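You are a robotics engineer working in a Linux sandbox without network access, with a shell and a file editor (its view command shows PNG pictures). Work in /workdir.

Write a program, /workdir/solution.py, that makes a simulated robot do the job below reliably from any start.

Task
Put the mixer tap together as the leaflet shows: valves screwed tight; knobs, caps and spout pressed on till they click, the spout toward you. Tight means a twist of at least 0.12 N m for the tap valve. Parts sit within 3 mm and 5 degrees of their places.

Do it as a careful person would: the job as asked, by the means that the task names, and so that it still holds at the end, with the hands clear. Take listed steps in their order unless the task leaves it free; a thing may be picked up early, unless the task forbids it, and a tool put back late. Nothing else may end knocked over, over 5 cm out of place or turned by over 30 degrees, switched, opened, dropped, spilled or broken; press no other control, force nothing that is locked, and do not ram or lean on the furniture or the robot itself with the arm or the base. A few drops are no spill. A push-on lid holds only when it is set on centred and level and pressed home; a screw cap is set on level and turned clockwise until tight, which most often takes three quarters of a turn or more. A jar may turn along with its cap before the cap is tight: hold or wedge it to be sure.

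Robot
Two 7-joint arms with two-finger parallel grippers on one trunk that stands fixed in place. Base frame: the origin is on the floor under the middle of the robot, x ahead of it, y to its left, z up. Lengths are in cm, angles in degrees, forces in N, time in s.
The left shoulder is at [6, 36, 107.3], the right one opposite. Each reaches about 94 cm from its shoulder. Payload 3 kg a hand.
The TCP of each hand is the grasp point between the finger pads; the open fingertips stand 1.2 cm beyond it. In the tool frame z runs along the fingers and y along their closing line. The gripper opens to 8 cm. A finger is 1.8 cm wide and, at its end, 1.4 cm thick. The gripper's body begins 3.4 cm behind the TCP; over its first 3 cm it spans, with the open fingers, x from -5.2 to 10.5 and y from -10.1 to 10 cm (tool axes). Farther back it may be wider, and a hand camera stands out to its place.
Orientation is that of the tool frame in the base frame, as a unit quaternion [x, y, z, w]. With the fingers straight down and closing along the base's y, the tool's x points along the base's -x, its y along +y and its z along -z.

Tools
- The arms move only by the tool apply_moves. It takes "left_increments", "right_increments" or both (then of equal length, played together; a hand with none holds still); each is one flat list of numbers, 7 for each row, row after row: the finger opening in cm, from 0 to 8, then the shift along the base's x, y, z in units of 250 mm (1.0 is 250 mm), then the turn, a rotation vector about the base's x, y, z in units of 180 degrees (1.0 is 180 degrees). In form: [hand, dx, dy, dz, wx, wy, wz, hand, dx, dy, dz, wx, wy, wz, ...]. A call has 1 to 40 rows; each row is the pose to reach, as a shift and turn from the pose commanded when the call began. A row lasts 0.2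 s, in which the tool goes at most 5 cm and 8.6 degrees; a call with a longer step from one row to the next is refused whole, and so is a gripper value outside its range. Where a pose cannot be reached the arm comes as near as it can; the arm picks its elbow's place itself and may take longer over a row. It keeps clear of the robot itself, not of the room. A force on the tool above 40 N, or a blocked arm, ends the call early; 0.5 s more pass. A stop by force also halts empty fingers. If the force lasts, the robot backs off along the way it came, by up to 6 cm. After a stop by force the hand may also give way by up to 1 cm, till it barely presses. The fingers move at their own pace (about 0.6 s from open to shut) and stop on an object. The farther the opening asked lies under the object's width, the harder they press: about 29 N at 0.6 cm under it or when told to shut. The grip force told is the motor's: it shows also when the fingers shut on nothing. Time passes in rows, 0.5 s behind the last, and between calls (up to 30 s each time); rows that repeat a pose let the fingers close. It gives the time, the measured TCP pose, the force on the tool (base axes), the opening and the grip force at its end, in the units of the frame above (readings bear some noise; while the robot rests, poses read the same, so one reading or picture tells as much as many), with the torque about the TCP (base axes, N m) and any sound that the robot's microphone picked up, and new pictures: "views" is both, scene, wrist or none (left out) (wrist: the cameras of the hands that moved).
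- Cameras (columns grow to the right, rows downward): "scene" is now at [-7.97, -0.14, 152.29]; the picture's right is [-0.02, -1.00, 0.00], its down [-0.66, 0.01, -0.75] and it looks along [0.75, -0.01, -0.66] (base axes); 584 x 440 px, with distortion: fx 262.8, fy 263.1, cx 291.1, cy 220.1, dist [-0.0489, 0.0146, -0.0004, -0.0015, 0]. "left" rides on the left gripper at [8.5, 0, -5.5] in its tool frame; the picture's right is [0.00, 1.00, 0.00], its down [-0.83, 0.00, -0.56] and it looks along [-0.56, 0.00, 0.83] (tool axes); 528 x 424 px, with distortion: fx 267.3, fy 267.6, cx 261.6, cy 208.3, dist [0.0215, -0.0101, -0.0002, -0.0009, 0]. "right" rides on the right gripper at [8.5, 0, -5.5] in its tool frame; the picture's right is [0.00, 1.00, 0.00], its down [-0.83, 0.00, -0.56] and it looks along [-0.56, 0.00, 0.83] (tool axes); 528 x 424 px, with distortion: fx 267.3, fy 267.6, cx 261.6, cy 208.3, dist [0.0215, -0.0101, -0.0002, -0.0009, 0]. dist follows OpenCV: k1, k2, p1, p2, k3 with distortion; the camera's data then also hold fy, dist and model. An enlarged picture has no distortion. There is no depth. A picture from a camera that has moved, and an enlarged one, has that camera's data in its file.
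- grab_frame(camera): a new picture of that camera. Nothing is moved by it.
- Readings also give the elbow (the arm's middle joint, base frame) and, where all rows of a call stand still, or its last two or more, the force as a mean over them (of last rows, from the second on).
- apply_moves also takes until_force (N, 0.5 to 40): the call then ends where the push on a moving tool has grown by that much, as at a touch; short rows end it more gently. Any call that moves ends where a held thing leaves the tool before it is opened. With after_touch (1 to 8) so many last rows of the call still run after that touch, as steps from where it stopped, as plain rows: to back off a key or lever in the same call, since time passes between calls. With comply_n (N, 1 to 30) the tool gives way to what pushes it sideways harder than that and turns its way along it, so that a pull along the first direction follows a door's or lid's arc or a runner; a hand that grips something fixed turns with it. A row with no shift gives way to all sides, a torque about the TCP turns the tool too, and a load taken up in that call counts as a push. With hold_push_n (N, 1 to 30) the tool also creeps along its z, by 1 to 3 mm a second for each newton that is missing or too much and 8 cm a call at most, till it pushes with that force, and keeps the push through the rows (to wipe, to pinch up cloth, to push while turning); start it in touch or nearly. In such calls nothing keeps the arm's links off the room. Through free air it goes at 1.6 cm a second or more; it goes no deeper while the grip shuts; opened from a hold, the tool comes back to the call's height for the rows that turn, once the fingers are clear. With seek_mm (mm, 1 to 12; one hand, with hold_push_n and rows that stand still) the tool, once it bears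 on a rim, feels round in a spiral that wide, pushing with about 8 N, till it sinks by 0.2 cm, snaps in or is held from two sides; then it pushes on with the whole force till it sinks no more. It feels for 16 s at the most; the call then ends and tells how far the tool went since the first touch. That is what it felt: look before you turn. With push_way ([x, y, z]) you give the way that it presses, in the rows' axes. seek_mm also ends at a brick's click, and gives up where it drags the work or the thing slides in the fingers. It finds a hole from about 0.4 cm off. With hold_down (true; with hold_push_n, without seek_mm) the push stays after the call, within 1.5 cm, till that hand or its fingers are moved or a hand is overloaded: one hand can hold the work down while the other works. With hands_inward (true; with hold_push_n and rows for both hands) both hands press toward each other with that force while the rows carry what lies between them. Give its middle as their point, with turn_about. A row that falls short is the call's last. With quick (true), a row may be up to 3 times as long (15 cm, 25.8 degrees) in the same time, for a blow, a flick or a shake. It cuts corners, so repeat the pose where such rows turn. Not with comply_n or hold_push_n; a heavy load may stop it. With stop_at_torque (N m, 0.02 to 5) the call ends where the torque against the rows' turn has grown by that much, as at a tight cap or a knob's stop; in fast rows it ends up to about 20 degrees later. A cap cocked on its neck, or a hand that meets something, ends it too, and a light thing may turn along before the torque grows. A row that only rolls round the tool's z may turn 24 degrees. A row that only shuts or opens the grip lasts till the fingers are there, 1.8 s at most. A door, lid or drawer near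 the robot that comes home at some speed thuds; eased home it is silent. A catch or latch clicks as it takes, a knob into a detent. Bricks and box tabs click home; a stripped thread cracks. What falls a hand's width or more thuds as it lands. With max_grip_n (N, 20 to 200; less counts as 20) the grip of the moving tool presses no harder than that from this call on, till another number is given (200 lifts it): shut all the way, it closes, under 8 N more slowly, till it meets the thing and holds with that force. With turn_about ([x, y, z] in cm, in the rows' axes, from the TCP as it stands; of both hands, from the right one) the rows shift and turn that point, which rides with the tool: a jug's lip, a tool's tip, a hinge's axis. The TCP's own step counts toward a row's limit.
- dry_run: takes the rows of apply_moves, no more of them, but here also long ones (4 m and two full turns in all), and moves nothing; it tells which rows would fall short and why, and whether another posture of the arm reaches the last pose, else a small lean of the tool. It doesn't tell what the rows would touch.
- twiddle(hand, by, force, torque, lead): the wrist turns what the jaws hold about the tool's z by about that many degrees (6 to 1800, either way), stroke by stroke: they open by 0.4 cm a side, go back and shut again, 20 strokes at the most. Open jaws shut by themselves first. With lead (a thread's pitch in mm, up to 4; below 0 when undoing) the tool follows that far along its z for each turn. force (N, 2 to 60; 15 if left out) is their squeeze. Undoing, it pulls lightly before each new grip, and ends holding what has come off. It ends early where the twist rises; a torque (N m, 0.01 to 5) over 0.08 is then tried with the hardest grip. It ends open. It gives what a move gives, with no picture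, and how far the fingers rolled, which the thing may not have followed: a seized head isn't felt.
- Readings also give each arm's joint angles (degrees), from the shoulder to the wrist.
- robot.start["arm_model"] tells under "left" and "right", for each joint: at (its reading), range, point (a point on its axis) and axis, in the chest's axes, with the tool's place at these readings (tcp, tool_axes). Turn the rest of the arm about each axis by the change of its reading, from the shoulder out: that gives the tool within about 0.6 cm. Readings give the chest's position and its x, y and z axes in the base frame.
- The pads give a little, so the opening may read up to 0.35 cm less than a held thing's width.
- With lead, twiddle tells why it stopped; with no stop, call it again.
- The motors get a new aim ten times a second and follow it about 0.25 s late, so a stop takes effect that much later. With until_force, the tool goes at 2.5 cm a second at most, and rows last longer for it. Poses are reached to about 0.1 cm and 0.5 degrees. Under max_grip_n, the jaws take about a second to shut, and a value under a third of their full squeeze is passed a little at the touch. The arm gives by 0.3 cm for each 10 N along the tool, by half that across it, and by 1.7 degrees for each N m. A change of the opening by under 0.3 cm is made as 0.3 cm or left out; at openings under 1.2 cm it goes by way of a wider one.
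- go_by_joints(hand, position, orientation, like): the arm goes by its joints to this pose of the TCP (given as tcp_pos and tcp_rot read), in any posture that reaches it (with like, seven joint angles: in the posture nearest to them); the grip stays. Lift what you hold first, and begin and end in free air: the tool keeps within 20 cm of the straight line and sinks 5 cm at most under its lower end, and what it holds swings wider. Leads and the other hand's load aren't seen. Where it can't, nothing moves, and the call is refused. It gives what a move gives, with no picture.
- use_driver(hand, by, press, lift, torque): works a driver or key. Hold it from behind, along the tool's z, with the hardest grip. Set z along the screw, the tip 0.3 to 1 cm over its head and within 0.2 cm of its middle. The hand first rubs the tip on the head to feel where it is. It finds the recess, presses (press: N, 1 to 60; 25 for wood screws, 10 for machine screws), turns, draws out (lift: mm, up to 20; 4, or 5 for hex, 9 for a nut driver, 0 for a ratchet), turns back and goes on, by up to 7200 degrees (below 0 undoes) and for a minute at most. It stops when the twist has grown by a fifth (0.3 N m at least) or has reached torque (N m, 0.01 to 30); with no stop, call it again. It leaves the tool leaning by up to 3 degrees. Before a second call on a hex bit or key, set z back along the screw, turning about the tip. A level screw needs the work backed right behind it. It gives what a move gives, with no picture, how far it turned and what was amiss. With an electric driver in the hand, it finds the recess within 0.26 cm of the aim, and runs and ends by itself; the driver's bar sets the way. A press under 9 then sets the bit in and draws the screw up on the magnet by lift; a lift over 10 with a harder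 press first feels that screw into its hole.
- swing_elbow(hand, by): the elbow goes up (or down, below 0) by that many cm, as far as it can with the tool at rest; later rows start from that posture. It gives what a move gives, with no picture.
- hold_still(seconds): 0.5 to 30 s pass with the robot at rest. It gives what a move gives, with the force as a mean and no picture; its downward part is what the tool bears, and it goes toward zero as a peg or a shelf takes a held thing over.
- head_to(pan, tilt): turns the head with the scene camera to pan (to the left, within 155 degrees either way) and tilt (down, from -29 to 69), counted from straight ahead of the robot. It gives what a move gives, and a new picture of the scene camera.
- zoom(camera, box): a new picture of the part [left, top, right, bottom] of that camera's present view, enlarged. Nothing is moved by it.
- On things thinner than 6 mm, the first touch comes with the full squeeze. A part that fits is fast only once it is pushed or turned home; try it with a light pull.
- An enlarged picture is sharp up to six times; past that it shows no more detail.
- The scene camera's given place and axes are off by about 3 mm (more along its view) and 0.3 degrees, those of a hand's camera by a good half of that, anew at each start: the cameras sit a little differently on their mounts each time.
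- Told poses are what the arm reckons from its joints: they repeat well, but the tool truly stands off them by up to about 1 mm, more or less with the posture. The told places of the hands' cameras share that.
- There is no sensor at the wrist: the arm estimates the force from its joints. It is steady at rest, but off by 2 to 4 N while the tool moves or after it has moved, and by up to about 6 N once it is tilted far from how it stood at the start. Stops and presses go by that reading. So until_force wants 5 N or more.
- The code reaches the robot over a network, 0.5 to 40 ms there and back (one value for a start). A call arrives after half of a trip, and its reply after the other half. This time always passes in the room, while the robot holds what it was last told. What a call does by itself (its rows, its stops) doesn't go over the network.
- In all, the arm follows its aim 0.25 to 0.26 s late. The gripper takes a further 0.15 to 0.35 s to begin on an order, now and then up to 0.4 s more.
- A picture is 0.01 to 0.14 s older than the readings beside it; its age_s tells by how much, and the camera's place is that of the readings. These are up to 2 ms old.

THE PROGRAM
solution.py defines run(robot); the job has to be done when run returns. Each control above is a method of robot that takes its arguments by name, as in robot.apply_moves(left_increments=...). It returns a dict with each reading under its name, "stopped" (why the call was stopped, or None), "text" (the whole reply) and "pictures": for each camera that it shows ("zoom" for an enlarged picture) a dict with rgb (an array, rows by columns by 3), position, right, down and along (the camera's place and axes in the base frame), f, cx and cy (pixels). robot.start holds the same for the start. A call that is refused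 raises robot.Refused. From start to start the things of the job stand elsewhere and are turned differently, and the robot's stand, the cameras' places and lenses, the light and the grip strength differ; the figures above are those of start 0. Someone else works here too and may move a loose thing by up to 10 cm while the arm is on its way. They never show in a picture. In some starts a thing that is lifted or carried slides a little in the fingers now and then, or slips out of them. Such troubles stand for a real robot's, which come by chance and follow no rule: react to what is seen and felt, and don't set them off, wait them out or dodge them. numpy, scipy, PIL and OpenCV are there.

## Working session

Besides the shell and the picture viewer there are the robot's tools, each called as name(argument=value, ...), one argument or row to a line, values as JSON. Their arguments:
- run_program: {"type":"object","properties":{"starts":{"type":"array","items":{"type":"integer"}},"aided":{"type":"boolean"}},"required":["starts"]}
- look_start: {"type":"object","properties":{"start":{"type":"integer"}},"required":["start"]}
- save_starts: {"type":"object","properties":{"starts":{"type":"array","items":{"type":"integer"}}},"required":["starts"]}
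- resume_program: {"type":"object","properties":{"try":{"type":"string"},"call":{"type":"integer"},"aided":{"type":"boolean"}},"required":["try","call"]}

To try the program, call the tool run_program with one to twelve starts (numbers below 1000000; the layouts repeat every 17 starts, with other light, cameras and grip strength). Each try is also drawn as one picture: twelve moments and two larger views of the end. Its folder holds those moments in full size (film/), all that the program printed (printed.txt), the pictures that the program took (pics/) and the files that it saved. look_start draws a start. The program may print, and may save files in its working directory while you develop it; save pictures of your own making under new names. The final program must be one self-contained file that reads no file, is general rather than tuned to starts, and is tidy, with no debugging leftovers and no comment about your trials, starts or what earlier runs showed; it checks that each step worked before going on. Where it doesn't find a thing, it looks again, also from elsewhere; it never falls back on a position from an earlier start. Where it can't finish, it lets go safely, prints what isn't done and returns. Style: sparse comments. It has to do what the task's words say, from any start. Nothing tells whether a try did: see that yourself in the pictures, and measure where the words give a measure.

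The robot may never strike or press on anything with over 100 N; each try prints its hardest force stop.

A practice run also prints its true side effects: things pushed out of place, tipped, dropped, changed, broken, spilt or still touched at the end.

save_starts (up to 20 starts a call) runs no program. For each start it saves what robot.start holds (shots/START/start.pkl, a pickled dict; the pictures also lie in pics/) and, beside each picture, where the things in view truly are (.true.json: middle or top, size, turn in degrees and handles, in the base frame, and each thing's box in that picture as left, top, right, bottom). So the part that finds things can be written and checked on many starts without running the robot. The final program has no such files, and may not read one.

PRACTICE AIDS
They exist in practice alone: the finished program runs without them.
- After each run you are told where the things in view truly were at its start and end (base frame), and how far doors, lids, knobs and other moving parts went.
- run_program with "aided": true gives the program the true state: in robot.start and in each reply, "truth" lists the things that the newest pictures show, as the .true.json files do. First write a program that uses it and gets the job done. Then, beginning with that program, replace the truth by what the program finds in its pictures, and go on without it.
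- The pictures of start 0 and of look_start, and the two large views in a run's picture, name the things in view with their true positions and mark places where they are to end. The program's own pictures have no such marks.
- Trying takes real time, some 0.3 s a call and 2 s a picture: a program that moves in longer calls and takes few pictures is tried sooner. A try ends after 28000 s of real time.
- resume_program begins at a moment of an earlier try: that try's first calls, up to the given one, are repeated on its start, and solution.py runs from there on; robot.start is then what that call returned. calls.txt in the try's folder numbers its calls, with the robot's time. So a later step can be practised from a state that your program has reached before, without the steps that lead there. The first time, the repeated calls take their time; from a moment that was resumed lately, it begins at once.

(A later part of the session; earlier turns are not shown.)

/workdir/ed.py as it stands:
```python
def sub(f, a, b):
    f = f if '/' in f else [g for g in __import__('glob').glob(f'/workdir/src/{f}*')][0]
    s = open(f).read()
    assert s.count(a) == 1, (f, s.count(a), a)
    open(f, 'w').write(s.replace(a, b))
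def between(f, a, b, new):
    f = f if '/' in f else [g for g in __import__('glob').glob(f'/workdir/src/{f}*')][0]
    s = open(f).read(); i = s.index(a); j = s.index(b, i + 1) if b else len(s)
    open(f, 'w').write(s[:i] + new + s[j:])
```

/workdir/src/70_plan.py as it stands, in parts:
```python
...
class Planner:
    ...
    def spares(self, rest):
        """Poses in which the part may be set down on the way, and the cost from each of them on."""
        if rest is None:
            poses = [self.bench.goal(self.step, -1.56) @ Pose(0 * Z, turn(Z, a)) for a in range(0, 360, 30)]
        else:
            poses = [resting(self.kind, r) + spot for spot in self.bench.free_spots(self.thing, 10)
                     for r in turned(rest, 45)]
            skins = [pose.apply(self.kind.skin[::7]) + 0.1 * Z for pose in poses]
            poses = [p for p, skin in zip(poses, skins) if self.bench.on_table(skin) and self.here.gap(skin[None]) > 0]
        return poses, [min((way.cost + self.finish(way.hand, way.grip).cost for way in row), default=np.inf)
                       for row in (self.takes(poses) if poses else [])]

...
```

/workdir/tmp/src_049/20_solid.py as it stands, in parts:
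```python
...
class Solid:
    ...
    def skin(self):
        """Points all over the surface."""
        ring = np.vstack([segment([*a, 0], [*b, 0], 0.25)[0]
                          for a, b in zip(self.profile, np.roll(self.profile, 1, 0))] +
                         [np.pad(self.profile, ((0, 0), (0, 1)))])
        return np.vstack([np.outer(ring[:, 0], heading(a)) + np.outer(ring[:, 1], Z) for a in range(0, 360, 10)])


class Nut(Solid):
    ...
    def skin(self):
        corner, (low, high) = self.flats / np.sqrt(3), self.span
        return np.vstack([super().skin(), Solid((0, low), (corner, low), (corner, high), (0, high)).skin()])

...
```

run_program(
  starts=[62,63,64,65,66,67],
  aided=true,
)

```text
start 62: the program ran to its end; ended at 2217 s after 562 calls; force stops 0; side effects: none; picture: runs/050_start62/film.png
truly, at the start (base frame, cm): valve seal middle [62.0, -24.4, 76.4], turned -171.0 degrees; valve seal middle [67.0, -23.6, 76.4], turned -171.0 degrees; spout ring middle [71.9, -22.8, 76.4], turned -171.0 degrees; spout collar middle [61.6, -7.4, 74.6], turned -95.0 degrees; flow insert middle [68.4, -10.4, 74.8], turned -55.0 degrees; washer jumper middle [62.8, 15.7, 75.4], turned 13.0 degrees; valve shroud middle [87.8, 20.1, 76.1], turned 152.0 degrees; washer jumper middle [67.4, 8.6, 75.4], turned 75.0 degrees; valve shroud middle [83.0, 5.4, 76.1], turned -69.0 degrees; tap valve middle [61.7, 32.4, 75.1], turned -79.0 degrees; tap knob middle [78.6, 24.6, 75.5], turned -176.0 degrees; red index cap middle [63.5, 20.2, 74.8], turned 68.0 degrees; tap valve middle [61.6, 4.5, 75.1], turned -38.0 degrees; tap knob middle [71.8, 35.2, 75.5], turned -140.0 degrees; blue index cap middle [85.3, -1.4, 74.8],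 turned -44.0 degrees; swan-neck spout middle [81.1, -21.4, 83.1], turned 99.0 degrees
truly, at the end (base frame, cm): valve seal middle [62.0, -24.4, 76.4], turned -171.0 degrees; valve seal middle [67.0, -23.6, 76.4], turned -171.0 degrees; spout ring middle [71.9, -22.8, 76.4], turned -171.0 degrees; spout collar middle [76.0, 5.1, 80.2], turned -80.0 degrees; flow insert middle [76.0, 5.0, 80.6], turned -37.0 degrees; washer jumper middle [69.8, 15.0, 74.6], turned -67.0 degrees; valve shroud middle [87.8, 20.1, 76.1], turned 152.0 degrees; washer jumper middle [75.9, 12.5, 81.6], turned 90.0 degrees; valve shroud middle [70.9, -15.8, 76.1], turned -80.0 degrees; tap valve middle [61.7, 32.4, 75.1], turned -79.0 degrees; tap knob middle [78.6, 24.6, 75.5], turned -176.0 degrees; red index cap middle [65.5, 20.0, 74.8], turned 88.0 degrees; tap valve middle [61.6, 4.5, 75.1], turned -38.0 degrees; tap knob middle [71.8, 35.2, 75.5], turned -140.0 degrees; blue index cap middle [61.2, 26.2, 74.8], turned 42.0 degrees; swan-neck spout middle [81.1, -21.4, 83.1], turned 99.0 degrees
Trying again: the washer jumper slipped out of the hand.
Stopped: a step takes too many moves.
Not fitted: washer jumper, valve seal, valve seal, spout ring, tap valve, tap valve, valve shroud, valve shroud, tap knob, tap knob, red index cap, blue index cap, swan-neck spout.

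start 63: the program ran to its end; ended at 709 s after 298 calls; force stops 0; side effects: none; picture: runs/050_start63/film.png
truly, at the start (base frame, cm): valve seal middle [68.9, -17.1, 76.4], turned -170.0 degrees; valve seal middle [73.8, -16.3, 76.4], turned -170.0 degrees; spout ring middle [78.8, -15.4, 76.4], turned -170.0 degrees; spout collar middle [65.4, 32.1, 74.6], turned -110.0 degrees; flow insert middle [88.7, 7.0, 74.8], turned -94.0 degrees; washer jumper middle [69.7, 43.5, 75.4], turned 65.0 degrees; valve shroud middle [59.7, 20.8, 76.1], turned -26.0 degrees; washer jumper middle [62.2, -7.3, 75.4], turned 80.0 degrees; valve shroud middle [82.0, -2.6, 76.1], turned 132.0 degrees; tap valve middle [84.5, 45.7, 75.1], turned 159.0 degrees; tap knob middle [84.6, 30.1, 75.5], turned 123.0 degrees; red index cap middle [68.4, 19.3, 74.8], turned -49.0 degrees; tap valve middle [63.1, 9.1, 75.1], turned -84.0 degrees; tap knob middle [75.1, 37.4, 75.5], turned -105.0 degrees; blue index cap middle [64.6, -0.2, 74.8], turned 69.0 degrees; swan-neck spout middle [87.9, -13.9, 83.1], turned 100.0 degrees
truly, at the end (base frame, cm): 
Trying again: the valve seal slipped out of the hand.
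Trying again: the valve seal slipped out of the hand.
Trying again: the jaws didn't close on the spout ring.
Trying again: the spout ring is no longer where it was.
Trying again: the tap valve can't be got at.
Trying again: the tap valve can't be got at.
Trying again: the tap valve can't be got at.
Trying again: the tap valve can't be got at.
Trying again: the tap valve can't be got at.
Stopped: the tap valve can't be got at.
Not fitted: tap valve, tap valve, valve shroud, valve shroud, tap knob, tap knob, red index cap, blue index cap, swan-neck spout.

start 64: the program ran to its end; ended at 866 s after 350 calls; force stops 1, the hardest at 40 N; side effects: none; picture: runs/050_start64/film.png
truly, at the start (base frame, cm): valve seal middle [40.9, -1.3, 76.4], turned 144.0 degrees; valve seal middle [45.0, -4.2, 76.4], turned 144.0 degrees; spout ring middle [49.0, -7.2, 76.4], turned 144.0 degrees; spout collar middle [69.8, 8.3, 74.6], turned 13.0 degrees; flow insert middle [59.8, 29.3, 74.8], turned 2.0 degrees; washer jumper middle [58.1, 34.1, 75.4], turned -43.0 degrees; valve shroud middle [87.8, 37.6, 76.1], turned 90.0 degrees; washer jumper middle [48.0, 12.8, 75.4], turned 58.0 degrees; valve shroud middle [52.3, 4.2, 76.1], turned 88.0 degrees; tap valve middle [51.1, 23.8, 75.1], turned -144.0 degrees; tap knob middle [78.1, 36.7, 75.5], turned -50.0 degrees; red index cap middle [70.5, 33.6, 74.8], turned -28.0 degrees; tap valve middle [43.4, 21.3, 75.1], turned -15.0 degrees; tap knob middle [74.7, 48.9, 75.5], turned 62.0 degrees; blue index cap middle [77.8, 20.1, 74.8], turned 82.0 degrees; swan-neck spout middle [56.5, -12.6, 83.1], turned 54.0 degrees
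truly, at the end (base frame, cm): valve seal middle [69.7, 25.9, 81.6], turned 65.0 degrees; valve seal middle [59.0, 15.1, 81.6], turned 138.0 degrees; spout ring middle [64.4, 20.5, 84.0], turned 179.0 degrees; spout collar middle [64.4, 20.5, 80.2], turned 102.0 degrees; flow insert middle [64.4, 20.5, 80.6], turned 1.0 degrees; washer jumper middle [69.7, 25.9, 81.6], turned -73.0 degrees; valve shroud middle [87.8, 37.6, 76.1], turned 90.0 degrees; washer jumper middle [59.0, 15.1, 81.6], turned 58.0 degrees; valve shroud middle [52.3, 4.2, 76.1], turned 88.0 degrees; tap valve middle [51.1, 23.8, 75.1], turned -144.0 degrees; tap knob middle [78.1, 36.7, 75.5], turned -50.0 degrees; red index cap middle [70.5, 33.6, 74.8], turned -28.0 degrees; tap valve middle [69.7, 25.9, 83.3], turned -147.0 degrees; tap knob middle [74.7, 48.9, 75.5], turned 62.0 degrees; blue index cap middle [77.8, 20.1, 74.8], turned 82.0 degrees; swan-neck spout middle [56.5, -12.6, 83.1], turned 54.0 degrees
Trying again: the flow insert is no longer where it was.
Trying again: the valve seal slipped out of the hand.
Trying again: the valve seal slipped out of the hand.
Trying again: the valve seal slipped out of the hand.
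Trying again: the valve seal doesn't sit right.
Trying again: the tap valve can't be got at.
Trying again: the tap valve can't be got at.
Trying again: the tap valve can't be got at.
Trying again: the tap valve can't be got at.
Trying again: the tap valve can't be got at.
Stopped: the tap valve can't be got at.
Not fitted: tap valve, valve shroud, valve shroud, tap knob, tap knob, red index cap, blue index cap, swan-neck spout.

start 65: the program ran to its end; ended at 661 s after 281 calls; force stops 0; side effects: none; picture: runs/050_start65/film.png
truly, at the start (base frame, cm): valve seal middle [37.3, 5.2, 76.4], turned 135.0 degrees; valve seal middle [40.8, 1.6, 76.4], turned 135.0 degrees; spout ring middle [44.3, -1.9, 76.4], turned 135.0 degrees; spout collar middle [63.5, 6.2, 74.6], turned 52.0 degrees; flow insert middle [42.4, 17.4, 74.8], turned 10.0 degrees; washer jumper middle [51.7, 20.1, 75.4], turned 12.0 degrees; valve shroud middle [77.7, 14.7, 76.1], turned 175.0 degrees; washer jumper middle [49.7, 5.1, 75.4], turned -134.0 degrees; valve shroud middle [36.5, 15.1, 76.1], turned -57.0 degrees; tap valve middle [84.3, 36.7, 75.1], turned 63.0 degrees; tap knob middle [78.7, 30.9, 75.5], turned 159.0 degrees; red index cap middle [65.4, 43.0, 74.8], turned 136.0 degrees; tap valve middle [55.2, 26.0, 75.1], turned -173.0 degrees; tap knob middle [62.2, 35.2, 75.5], turned 30.0 degrees; blue index cap middle [69.3, 9.7, 74.8], turned 37.0 degrees; swan-neck spout middle [50.9, -8.5, 83.1], turned 45.0 degrees
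truly, at the end (base frame, cm): valve seal middle [59.0, 15.1, 81.6], turned 180.0 degrees; valve seal middle [69.7, 25.9, 81.6], turned -169.0 degrees; spout ring middle [64.3, 20.5, 84.0], turned 175.0 degrees; spout collar middle [64.4, 20.4, 80.2], turned 64.0 degrees; flow insert middle [64.4, 20.6, 80.6], turned 24.0 degrees; washer jumper middle [59.0, 15.2, 81.6], turned -2.0 degrees; valve shroud middle [77.7, 14.7, 76.1], turned 175.0 degrees; washer jumper middle [69.7, 25.9, 81.6], turned -110.0 degrees; valve shroud middle [36.5, 15.1, 76.1], turned -57.0 degrees; tap valve middle [84.3, 36.7, 75.1], turned 63.0 degrees; tap knob middle [73.9, 38.6, 75.5], turned 144.0 degrees; red index cap middle [65.4, 43.0, 74.8], turned 136.0 degrees; tap valve middle [55.2, 26.0, 75.1], turned -173.0 degrees; tap knob middle [62.2, 35.2, 75.5], turned 30.0 degrees; blue index cap middle [47.4, 12.0, 74.8], turned 51.0 degrees; swan-neck spout middle [50.9, -8.5, 83.1], turned 45.0 degrees
Trying again: the jaws didn't close on the washer jumper.
Trying again: the washer jumper is no longer where it was.
Trying again: the valve seal slipped out of the hand.
Trying again: the spout ring slipped out of the hand.
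Trying again: the tap valve can't be got at.
Trying again: the tap valve can't be got at.
Trying again: the tap valve can't be got at.
Trying again: the tap valve can't be got at.
Trying again: the tap valve can't be got at.
Stopped: the tap valve can't be got at.
Not fitted: tap valve, tap valve, valve shroud, valve shroud, tap knob, tap knob, red index cap, blue index cap, swan-neck spout.

start 66: the program ran to its end; ended at 636 s after 259 calls; force stops 0; side effects: none; picture: runs/050_start66/film.png
truly, at the start (base frame, cm): valve seal middle [50.9, -8.8, 76.4], turned 141.0 degrees; valve seal middle [54.8, -11.9, 76.4], turned 141.0 degrees; spout ring middle [58.7, -15.0, 76.4], turned 141.0 degrees; spout collar middle [51.6, 5.8, 74.6], turned 63.0 degrees; flow insert middle [67.2, 35.8, 74.8], turned 70.0 degrees; washer jumper middle [58.3, -1.3, 75.4], turned 50.0 degrees; valve shroud middle [59.8, 22.6, 76.1], turned 55.0 degrees; washer jumper middle [88.8, 11.9, 75.4], turned 131.0 degrees; valve shroud middle [69.3, -4.1, 76.1], turned 108.0 degrees; tap valve middle [73.7, 3.9, 75.1], turned 40.0 degrees; tap knob middle [74.7, 36.9, 75.5], turned 157.0 degrees; red index cap middle [82.0, 29.0, 74.8], turned -17.0 degrees; tap valve middle [61.6, 13.4, 75.1], turned -21.0 degrees; tap knob middle [70.0, 27.5, 75.5], turned 57.0 degrees; blue index cap middle [46.7, 1.9, 74.8], turned 76.0 degrees; swan-neck spout middle [65.9, -20.8, 83.1], turned 51.0 degrees
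truly, at the end (base frame, cm): valve seal middle [76.8, 18.8, 81.6], turned 180.0 degrees; spout ring middle [71.5, 13.5, 84.0], turned -105.0 degrees; spout collar middle [71.4, 13.5, 80.2], turned 78.0 degrees; flow insert middle [71.4, 13.4, 80.6], turned 90.0 degrees; washer jumper middle [66.1, 8.1, 81.6], turned 28.0 degrees; valve shroud middle [59.8, 22.6, 76.1], turned 55.0 degrees; washer jumper middle [76.8, 18.8, 81.6], turned 131.0 degrees; valve shroud middle [69.3, -4.1, 76.1], turned 108.0 degrees; tap valve middle [73.7, 3.9, 75.1], turned 40.0 degrees; tap knob middle [74.7, 36.9, 75.5], turned 157.0 degrees; red index cap middle [82.0, 29.0, 74.8], turned -17.0 degrees; tap valve middle [61.6, 13.4, 75.1], turned -21.0 degrees; tap knob middle [70.0, 27.5, 75.5], turned 57.0 degrees; blue index cap middle [46.7, 1.9, 74.8], turned 76.0 degrees; swan-neck spout middle [65.9, -20.8, 83.1], turned 51.0 degrees
Trying again: the flow insert slipped out of the hand.
Trying again: the washer jumper slipped out of the hand.
Trying again: the spout ring slipped out of the hand.
Trying again: the tap valve can't be got at.
Trying again: the tap valve can't be got at.
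Trying again: the tap valve can't be got at.
Trying again: the tap valve can't be got at.
Trying again: the tap valve can't be got at.
Stopped: the tap valve can't be got at.
Not fitted: tap valve, tap valve, valve shroud, valve shroud, tap knob, tap knob, red index cap, blue index cap, swan-neck spout.

start 67: the program ran to its end; ended at 1383 s after 550 calls; force stops 4, the hardest at 53 N; side effects: none; picture: runs/050_start67/film.png
truly, at the start (base frame, cm): valve seal middle [73.1, -21.0, 76.4], turned -169.0 degrees; valve seal middle [78.0, -20.1, 76.4], turned -169.0 degrees; spout ring middle [82.9, -19.1, 76.4], turned -169.0 degrees; spout collar middle [60.8, 2.3, 74.6], turned 179.0 degrees; flow insert middle [79.8, 27.8, 74.8], turned -4.0 degrees; washer jumper middle [81.3, -5.3, 75.4], turned 134.0 degrees; valve shroud middle [62.0, 24.2, 76.1], turned -14.0 degrees; washer jumper middle [58.4, -16.0, 75.4], turned -104.0 degrees; valve shroud middle [86.9, 16.7, 76.1], turned -66.0 degrees; tap valve middle [71.0, 41.5, 75.1], turned -124.0 degrees; tap knob middle [79.5, 36.9, 75.5], turned -81.0 degrees; red index cap middle [60.7, 36.6, 74.8], turned 81.0 degrees; tap valve middle [63.3, -9.2, 75.1], turned 125.0 degrees; tap knob middle [72.3, 27.8, 75.5], turned -4.0 degrees; blue index cap middle [58.4, -3.8, 74.8], turned 96.0 degrees; swan-neck spout middle [92.1, -17.4, 83.1], turned 101.0 degrees
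truly, at the end (base frame, cm): spout ring middle [76.0, 10.0, 84.0], turned -97.0 degrees; spout collar middle [76.1, 10.0, 80.2], turned 178.0 degrees; flow insert middle [76.0, 10.0, 80.6], turned -19.0 degrees; washer jumper middle [76.0, 2.3, 81.6], turned 131.0 degrees; valve shroud middle [76.0, 17.5, 81.7], turned -65.0 degrees; valve shroud middle [76.0, 2.3, 81.7], turned -50.0 degrees; tap valve middle [76.0, 2.4, 83.3], turned 80.0 degrees; tap knob middle [76.0, 2.4, 85.6], turned -96.0 degrees; red index cap middle [76.0, 17.6, 87.4], turned 51.0 degrees; tap knob middle [76.0, 17.6, 85.5], turned -4.0 degrees; blue index cap middle [76.0, 2.4, 87.3], turned 111.0 degrees; swan-neck spout middle [73.9, 13.7, 90.0], turned -151.0 degrees; hob knob middle [61.2, 60.2, 75.2], turned -110.0 degrees; igniter button cap middle [61.0, 70.6, 75.6], turned 180.0 degrees
Trying again: the valve seal slipped out of the hand.
Trying again: the valve shroud slipped out of the hand.
Trying again: the swan-neck spout slipped out of the hand.
Trying again: the swan-neck spout slipped out of the hand.
Trying again: the left hand didn't get there.
Trying again: the left hand didn't get there.
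Trying again: the left hand didn't get there.
Stopped: the left hand didn't get there.
Not fitted: swan-neck spout.
```

```bash
cd /workdir && python - <<'EOF'
from ed import *
sub('70', "self.kind.skin[::7]) + 0.1 * Z", "self.kind.skin[::7]) + 0.4 * Z")
EOF
python an.py 050 | grep -v "can't be got at" | grep -v "valve inf" | cut -c1-150 | awk '{k=$2" "$3" "$4; if(k==p){c++; if(c>1) next} else c=0; p=k; print}' | head -120
```

```text
050_start62 03592922404, True) q=[8, 0] mb=631 t=2148 real=5969 cpu=4008
  31 feel left 0.0 0.25 -0.16 [2.1 0. 0.4] 73.93
  32 feel left 0.0 0.5 -0.16 [-0.6 1.3 7.] 73.93
  44 aside valve shroud 21.24
  57 aside blue index cap 63.57
  63 replan -0.08 0.0
  66 aside blue index cap 63.39
  102 DROP washer jumper 4 [73.38 13.24 85.04] 0.0
  103 TROUBLE the washer jumper slipped out of the hand
  106 fallen washer jumper 0.38 [69.78 14.91 74.82] 104.28 TRUE d[0.02 0.08 -0.23] tilt 105
  122 plan washer jumper 62.53 ('right', 110.96, True) t=448
  123 aside red index cap 8.56
  130 plan washer jumper 62.19 ('left', 106.08, True) t=504
  131 aside red index cap 8.04
  138 plan washer jumper 62.65 ('left', 105.93, True) t=559
  139 aside red index cap 8.05
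  146 plan washer jumper 62.65 ('left', 105.93, True) t=613
  147 aside red index cap 8.04
  154 plan washer jumper 62.66 ('left', 105.93, True) t=672
  155 aside red index cap 8.05
  162 plan washer jumper 62.65 ('left', 105.93, True) t=731
  163 aside red index cap 8.05
  170 plan washer jumper 62.66 ('left', 105.93, True) t=790
  171 aside red index cap 8.06
  178 plan washer jumper 62.66 ('left', 105.93, True) t=848
  179 aside red index cap 8.06
  186 plan washer jumper 62.66 ('left', 105.93, True) t=906
  187 aside red index cap 8.05
  194 plan washer jumper 62.66 ('left', 105.93, True) t=961
  195 aside red index cap 8.05
  202 plan washer jumper 62.65 ('left', 105.93, True) t=1019
  203 aside red index cap 8.05
  210 plan washer jumper 62.65 ('left', 105.93, True) t=1077
  211 aside red index cap 8.05
  218 plan washer jumper 62.65 ('left', 105.93, True) t=1135
  219 aside red index cap 8.05
  226 plan washer jumper 62.66 ('left', 105.93, True) t=1193
  227 aside red index cap 8.06
  234 plan washer jumper 62.66 ('left', 105.93, True) t=1249
  235 aside red index cap 8.06
  242 plan washer jumper 62.66 ('left', 105.93, True) t=1304
  243 aside red index cap 8.06
  250 plan washer jumper 62.66 ('left', 105.93, True) t=1360
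  251 aside red index cap 8.06
  258 plan washer jumper 62.66 ('left', 105.93, True) t=1419
  259 aside red index cap 8.06
  266 plan washer jumper 62.66 ('left', 105.93, True) t=1478
  267 aside red index cap 8.05
  274 plan washer jumper 62.65 ('left', 105.93, True) t=1537
  275 aside red index cap 8.05
  282 plan washer jumper 62.66 ('left', 105.93, True) t=1599
  283 aside red index cap 8.05
  290 plan washer jumper 62.66 ('left', 105.93, True) t=1660
  291 aside red index cap 8.05
  298 plan washer jumper 62.66 ('left', 105.93, True) t=1722
  299 aside red index cap 8.05
  306 plan washer jumper 62.66 ('left', 105.93, True) t=1782
  307 aside red index cap 8.05
  314 plan washer jumper 62.66 ('left', 105.93, True) t=1840
  315 aside red index cap 8.06
  322 plan washer jumper 62.66 ('left', 105.93, True) t=1900
  323 aside red index cap 8.05
  330 plan washer jumper 62.65 ('left', 105.93, True) t=1965
  331 aside red index cap 8.05
  338 plan washer jumper 62.66 ('left', 105.93, True) t=2024
  339 aside red index cap 8.06
  346 plan washer jumper 62.66 ('left', 105.93, True) t=2084
  347 aside red index cap 8.06
  354 plan washer jumper 62.66 ('left', 105.93, True) t=2148
  355 aside red index cap 8.06
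  72 green 0.75 False TRUE d[0.02 -0. -0.13] tilt 0
  113 DROP valve seal 3 [73.92 -3.77 81.28] 0.0
  114 TROUBLE the valve seal slipped out of the hand
  121 fallen valve seal 0.54 [71.24 -9.27 74.33] 0.0 TRUE d[-0.04 -0.03 -0.13] tilt 180
  145 DROP valve seal 6 [75.94 7.48 85.38] 0.0
  146 TROUBLE the valve seal slipped out of the hand
  153 fallen valve seal 0.49 [80.74 0.77 74.33] 0.0 TRUE d[-0.04 0.02 -0.13] tilt 180
  155 plan valve seal inf None t=455
  156 aside valve shroud 10.94
  165 plan valve seal 26.90 ('right', 19.99, False) t=514
  167 replan 0.12 0.25
  168 plan valve seal 40.07 ('right', 19.99, False) t=521
  193 TROUBLE the jaws didn't close on the spout ring
  195 sight spout ring 0.00 [60.79 -6.79 74.12] [-0.34 0.76 0.] [-0. 0. 1.] 
  196 TROUBLE the spout ring is no longer where it was
  201 fallen spout ring 0.44 [66.43 -5.62 74.41] 0.37 
  60 sight flow insert 0.01 [60.87 29.38 73.98] [1.09 0.11 0.] [-0. 0. 1.] TRUE d[-6.77 1.82 0.02] tilt 0
  61 TROUBLE the flow insert is no longer where it was
  66 fallen flow insert 0.52 [53.86 31.31 74.84] 0.0 TRUE d[-0.06 -0.01 -0.05] tilt 0
  83 held spout collar 4.42 [-0.2 0. 1.34] 0.08 [-0.38 0.00 1.34] [0.08 -0.00 -0.99] 0.58 [-0.28 -0.00 1.96] [0.11 0. -0.99] TRUE d[-0.23 -0.26 -0.65]
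  122 DROP valve seal 3 [55.11 3.47 81.14] 0.0
  123 TROUBLE the valve seal slipped out of the hand
  128 fallen valve seal 0.41 [50.39 0.14 74.20] 0.0 TRUE d[0. -0.14 -0.01] tilt 180
  136 DROP valve seal 1 [47.61 2.04 81.11] 0.0
  137 TROUBLE the valve seal slipped out of the hand
  142 fallen valve seal 0.41 [41.00 -1.22 76.46] 0.0 TRUE d[-0.1 -0.08 -0.06] tilt 0
  150 event left apply_moves stopped in row 3 (left hand): the held thing left the tool [69.78 26.05 84.39] 0.0
  151 TROUBLE the valve seal slipped out of the hand
  158 seated True False True
  159 nudge [0.68 -0.00 0.33] 0.29
  161 seated True False True
  162 nudge [0.83 -0.10 0.40] 0.22
  164 seated True False True
  165 nudge [0.83 -0.12 0.38] 0.20
  166 TROUBLE the valve seal doesn't sit right
  185 event right apply_moves stopped in row 1 (right hand): the force on the tool passed its limit at 40 N  [50.43 0.09 75.23] 3.15
  55 aside blue index cap 14.78
  80 in ["stopped in row 14 (left hand): UNTIL"] [0.04 -0.06 -3.90] -4.0 [-0.5 -0.6 2.3] TRUE d[0.04 0.01 -0.3] tilt 0
  87 TROUBLE the jaws didn't close on the washer jumper
  89 sight washer jumper 0.01 [49.29 4.08 74.01] [-0.35 -1.09 -0.] [-0. -0. 1.] TRUE d[6.71 -1.88 -0.06] tilt 0
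  90 TROUBLE the washer jumper is no longer where it was
  95 fallen washer jumper 0.56 [55.84 2.18 75.51] 0.0 TRUE d[0.15 0.02 -0.11] tilt 0
  128 event left apply_moves None ['heard: thud'] [57.57 11.19 86.47] 3.38
  129 DROP valve seal 6 [57.60 11.16 85.23] 0.0
  130 TROUBLE the valve seal slipped out of the hand
  137 fallen valve seal 0.42 [52.44 7.29 74.24] 0.0 TRUE d[0.15 0.01 -0.04] tilt 0
  163 event left apply_moves stopped in row 3 (left hand): the held thing left the tool [44.26 -1.92 80.48] 1.9
  164 TROUBLE the spout ring slipped out of the hand
  169 fallen spout ring 0.51 [44.22 -2.06 76.59] 0.0 TRUE d[0.08 0.06 -0.19] tilt 0
  184 aside tap knob 8.38
```

```bash
cd /workdir && python an.py 050_start66 050_start67 | grep -v "can't be got at" | grep -v "valve inf" | cut -c1-170; grep -n "" runs/050_start67/notes.txt | tail -62 | cut -d: -f2- | grep -v " flown\| fly " | cut -c1-210
```

```text
  73 DROP flow insert 1 [68.80 31.20 81.02] 0.0
  74 TROUBLE the flow insert slipped out of the hand
  77 fallen flow insert 0.64 [71.32 36.25 74.92] 0.0 TRUE d[-0.02 -0.06 -0.13] tilt 180
  107 event left apply_moves None ['heard: thud'] [68.3 7.5 87.79] 1.68
  108 DROP washer jumper 6 [68.29 7.52 84.94] 0.0
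  109 TROUBLE the washer jumper slipped out of the hand
  114 fallen washer jumper 0.49 [63.75 2.97 75.53] 0.0 TRUE d[0.04 0.02 -0.14] tilt 0
  135 replan 0.37 0.5
  180 event left apply_moves stopped in row 12 (left hand): the held thing left the tool ['heard: thud', 'stopped in row 12 (left hand): the held thing 
  181 travel ['heard: thud', 'stopped in row 12 (left hand): the held thing left the tool'] [-5.31 -16.03 -4.92] [34.6 44.6 -1.7 90.7 -3.1 40. -142.5]
  182 TROUBLE the spout ring slipped out of the hand
  189 fallen spout ring 0.45 [65.07 -4.52 74.32] 0.0 TRUE d[0.12 0.03 -0.13] tilt 180
050_start67 'left', 0.0, False) q=[0, 4] mb=553 t=1293 real=1707 cpu=347
  118 DROP valve seal 6 [76.05 -0.45 85.33] 0.0
  119 TROUBLE the valve seal slipped out of the hand
  122 fallen valve seal 0.52 [75.67 -4.82 74.41] 0.0 TRUE d[0.03 -0.08 -0.22] tilt 0
  167 plan tap valve 54.19 ('left', 90.0, False) t=647
  201 DROP valve shroud 3 [70.26 20.43 85.67] 0.0
  202 TROUBLE the valve shroud slipped out of the hand
  205 fallen valve shroud 0.61 [65.09 22.83 76.40] 0.0 TRUE d[0.01 0.06 -0.31] tilt 0
  286 rack 0.20 0.44
  288 DROP swan-neck spout 1 [85.50 -10.13 79.92] 0.0
  289 TROUBLE the swan-neck spout slipped out of the hand
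  292 fallen swan-neck spout 0.02 [91.46 -20.92 82.76] 2.78 TRUE d[0.76 3.34 0.32] tilt 2
  297 fallen swan-neck spout 0.06 [73.59 4.37 82.85] 1.68 TRUE d[18.4 -21.77 0.24] tilt 2
  303 fallen swan-neck spout 0.42 [92.44 -17.27 82.74] 3.25 TRUE d[-0.21 -0.19 0.34] tilt 2
  325 DROP swan-neck spout 1 [75.90 10.12 86.48] 0.0
  326 TROUBLE the swan-neck spout slipped out of the hand
  329 event left apply_moves stopped in row 22 (left hand): the force on the tool passed its limit at 46 N  [82.05 10.53 98.27] 7.96
  330 travel ['stopped in row 22 (left hand): the force on the tool passed its limit at 46 N '] [-0.73 -4.16 0.19] [8.9 48.7 16.6 62.6 -17.2 60.1 -63.]
  332 TROUBLE the left hand didn't get there
  333 event left apply_moves stopped in row 6 (left hand): the force on the tool passed its limit at 44 N  [81.39 13.56 99.30] 7.96
  334 travel ['stopped in row 6 (left hand): the force on the tool passed its limit at 44 N '] [2.41 -2.74 4.78] [19.2 46.2 -4.6 62.7 4.8 64.5 69.9]
  335 TROUBLE the left hand didn't get there
  336 event left apply_moves stopped in row 14 (left hand): the force on the tool passed its limit at 53 N  [79.24 16.82 98.19] 7.98
  337 travel ['stopped in row 14 (left hand): the force on the tool passed its limit at 53 N '] [0.26 0.51 3.67] [8.8 41.6 0.6 72.9 28.2 64.6 87.3]
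  338 TROUBLE the left hand didn't get there
  339 event left apply_moves stopped in row 14 (left hand): the force on the tool passed its limit at 49 N  [79.17 16.54 97.90] 7.98
  340 travel ['stopped in row 14 (left hand): the force on the tool passed its limit at 49 N '] [0.19 0.23 3.38] [8.5 42.4 1.1 72.2 28.5 65.2 87.8]
  341 TROUBLE the left hand didn't get there
283 sight swan-neck spout 0.514 [ 87.555 -18.157  75.302] [ 0.197  0.014 -0.001] [0.051 0.006 0.999] TRUE d[-0.22 -0.08  0.23] tilt 2
284 down [-0.027  0.036  0.067] 3.0 [ 0.6  0.  -0.3] False
285 grip 1.77 1.958 43.1
286 rack 0.204 0.444
287 onward set down 8.869
288 DROP swan-neck spout 1 [ 85.508 -10.135  79.925] 0.0
289 TROUBLE the swan-neck spout slipped out of the hand
290 hunt [ 88.955 -11.086  74.095] ['swan-neck spout']
291 maybe swan-neck spout 0.277 [ 91.434 -20.353  82.758] [ 0.036 -0.033  0.999]
292 fallen swan-neck spout 0.021 [ 91.461 -20.921  82.768] 2.784 TRUE d[0.76 3.34 0.32] tilt 2
295 hunt [78.962 -1.078 74.095] ['swan-neck spout']
296 maybe swan-neck spout 0.291 [73.363  3.925 82.855] [-0.02   0.021  1.   ]
297 fallen swan-neck spout 0.06 [73.595  4.376 82.85 ] 1.682 TRUE d[ 18.4  -21.77   0.24] tilt 2
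300 maybe swan-neck spout 0.364 [ 92.458 -17.676  82.737] [ 0.057 -0.001  0.998]
303 fallen swan-neck spout 0.422 [ 92.447 -17.279  82.745] 3.258 TRUE d[-0.21 -0.19  0.34] tilt 2
304 found swan-neck spout 0.422 [ 87.607 -18.194  75.316] [0.057 0.003 0.998]
305 plan swan-neck spout 11.939 ('right', 25.000000000000004, False) q=[0, 32] mb=553 t=1221 real=1636 cpu=327
308 sight swan-neck spout 0.548 [ 87.718 -18.152  75.324] [0.111 0.042 0.008] [ 0.026 -0.001  1.   ] TRUE d[-0.12 -0.    0.19] tilt 2
309 down [ 0.051 -0.01   0.003] 3.0 [-0.9 -1.1  1.3] False
310 grip 1.77 1.958 43.1
311 rack 0.064 0.442
312 onward set down 8.7
313 held swan-neck spout 1.77 [ 5.884  0.    11.205] 0.543 [ 5.897  0.074 11.201] [-0.433 -0.004 -0.901] 0.603 [ 5.919  0.092 10.971] [-0.43  -0.009 -0.903] TRUE d[-0.27 -0.02  0.17] tilt 1 x [-0.787 -0.454 -0.
314 mark 0.573 [ 0.064  0.082 -0.008]
315 in [] [ 0.028  0.012 -1.5  ] -1.5 [ 0.1 -0.8 -0.4] TRUE d[-0.22 -0.02  0.16] tilt 1
316 plan swan-neck spout 0.699 ('left', 0.0, False) q=[0, 4] mb=553 t=1293 real=1707 cpu=347
321 sight swan-neck spout 0.471 [76.034  9.949 82.423] [-0.023 -0.111 -0.002] [0.02  0.014 1.   ] TRUE d[-0.01 -0.   -0.12] tilt 2
322 down [ 0.008 -0.055  0.048] 3.0 [-1.6  0.   1.8] False
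323 grip 1.77 1.958 43.0
324 onward fit 0.706
325 DROP swan-neck spout 1 [75.908 10.12  86.48 ] 0.0
326 TROUBLE the swan-neck spout slipped out of the hand
327 hunt [78.971 10.922 74.095] ['swan-neck spout']
328 maybe swan-neck spout 0.289 [84.915 13.92  82.852] [0.031 0.004 1.   ]
329 event left apply_moves stopped in row 22 (left hand): the force on the tool passed its limit at 46 N (the readings are from after the stop); the commanded pose is now the measured one ['stops so far: 1, the
330 travel ['stops so far: 1, the hardest at 46 N', 'stopped in row 22 (left hand): the force on the tool passed its limit at 46 N (the readings are from after the stop); the commanded pose is now the measured 
331 event left apply_moves None ['heard: snap', 'stops so far: 1, the hardest at 46 N'] [82.04  12.13  98.685] 8.0
332 TROUBLE the left hand didn't get there
333 event left apply_moves stopped in row 6 (left hand): the force on the tool passed its limit at 44 N (the readings are from after the stop); the commanded pose is now the measured one ['stops so far: 2, the 
334 travel ['stops so far: 2, the hardest at 46 N', 'stopped in row 6 (left hand): the force on the tool passed its limit at 44 N (the readings are from after the stop); the commanded pose is now the measured o
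335 TROUBLE the left hand didn't get there
336 event left apply_moves stopped in row 14 (left hand): the force on the tool passed its limit at 53 N (the readings are from after the stop); the commanded pose is now the measured one ['stops so far: 3, the
337 travel ['stops so far: 3, the hardest at 53 N', 'stopped in row 14 (left hand): the force on the tool passed its limit at 53 N (the readings are from after the stop); the commanded pose is now the measured 
338 TROUBLE the left hand didn't get there
339 event left apply_moves stopped in row 14 (left hand): the force on the tool passed its limit at 49 N (the readings are from after the stop); the commanded pose is now the measured one ['stops so far: 4, the
340 travel ['stops so far: 4, the hardest at 53 N', 'stopped in row 14 (left hand): the force on the tool passed its limit at 49 N (the readings are from after the stop); the commanded pose is now the measured 
341 TROUBLE the left hand didn't get there
```

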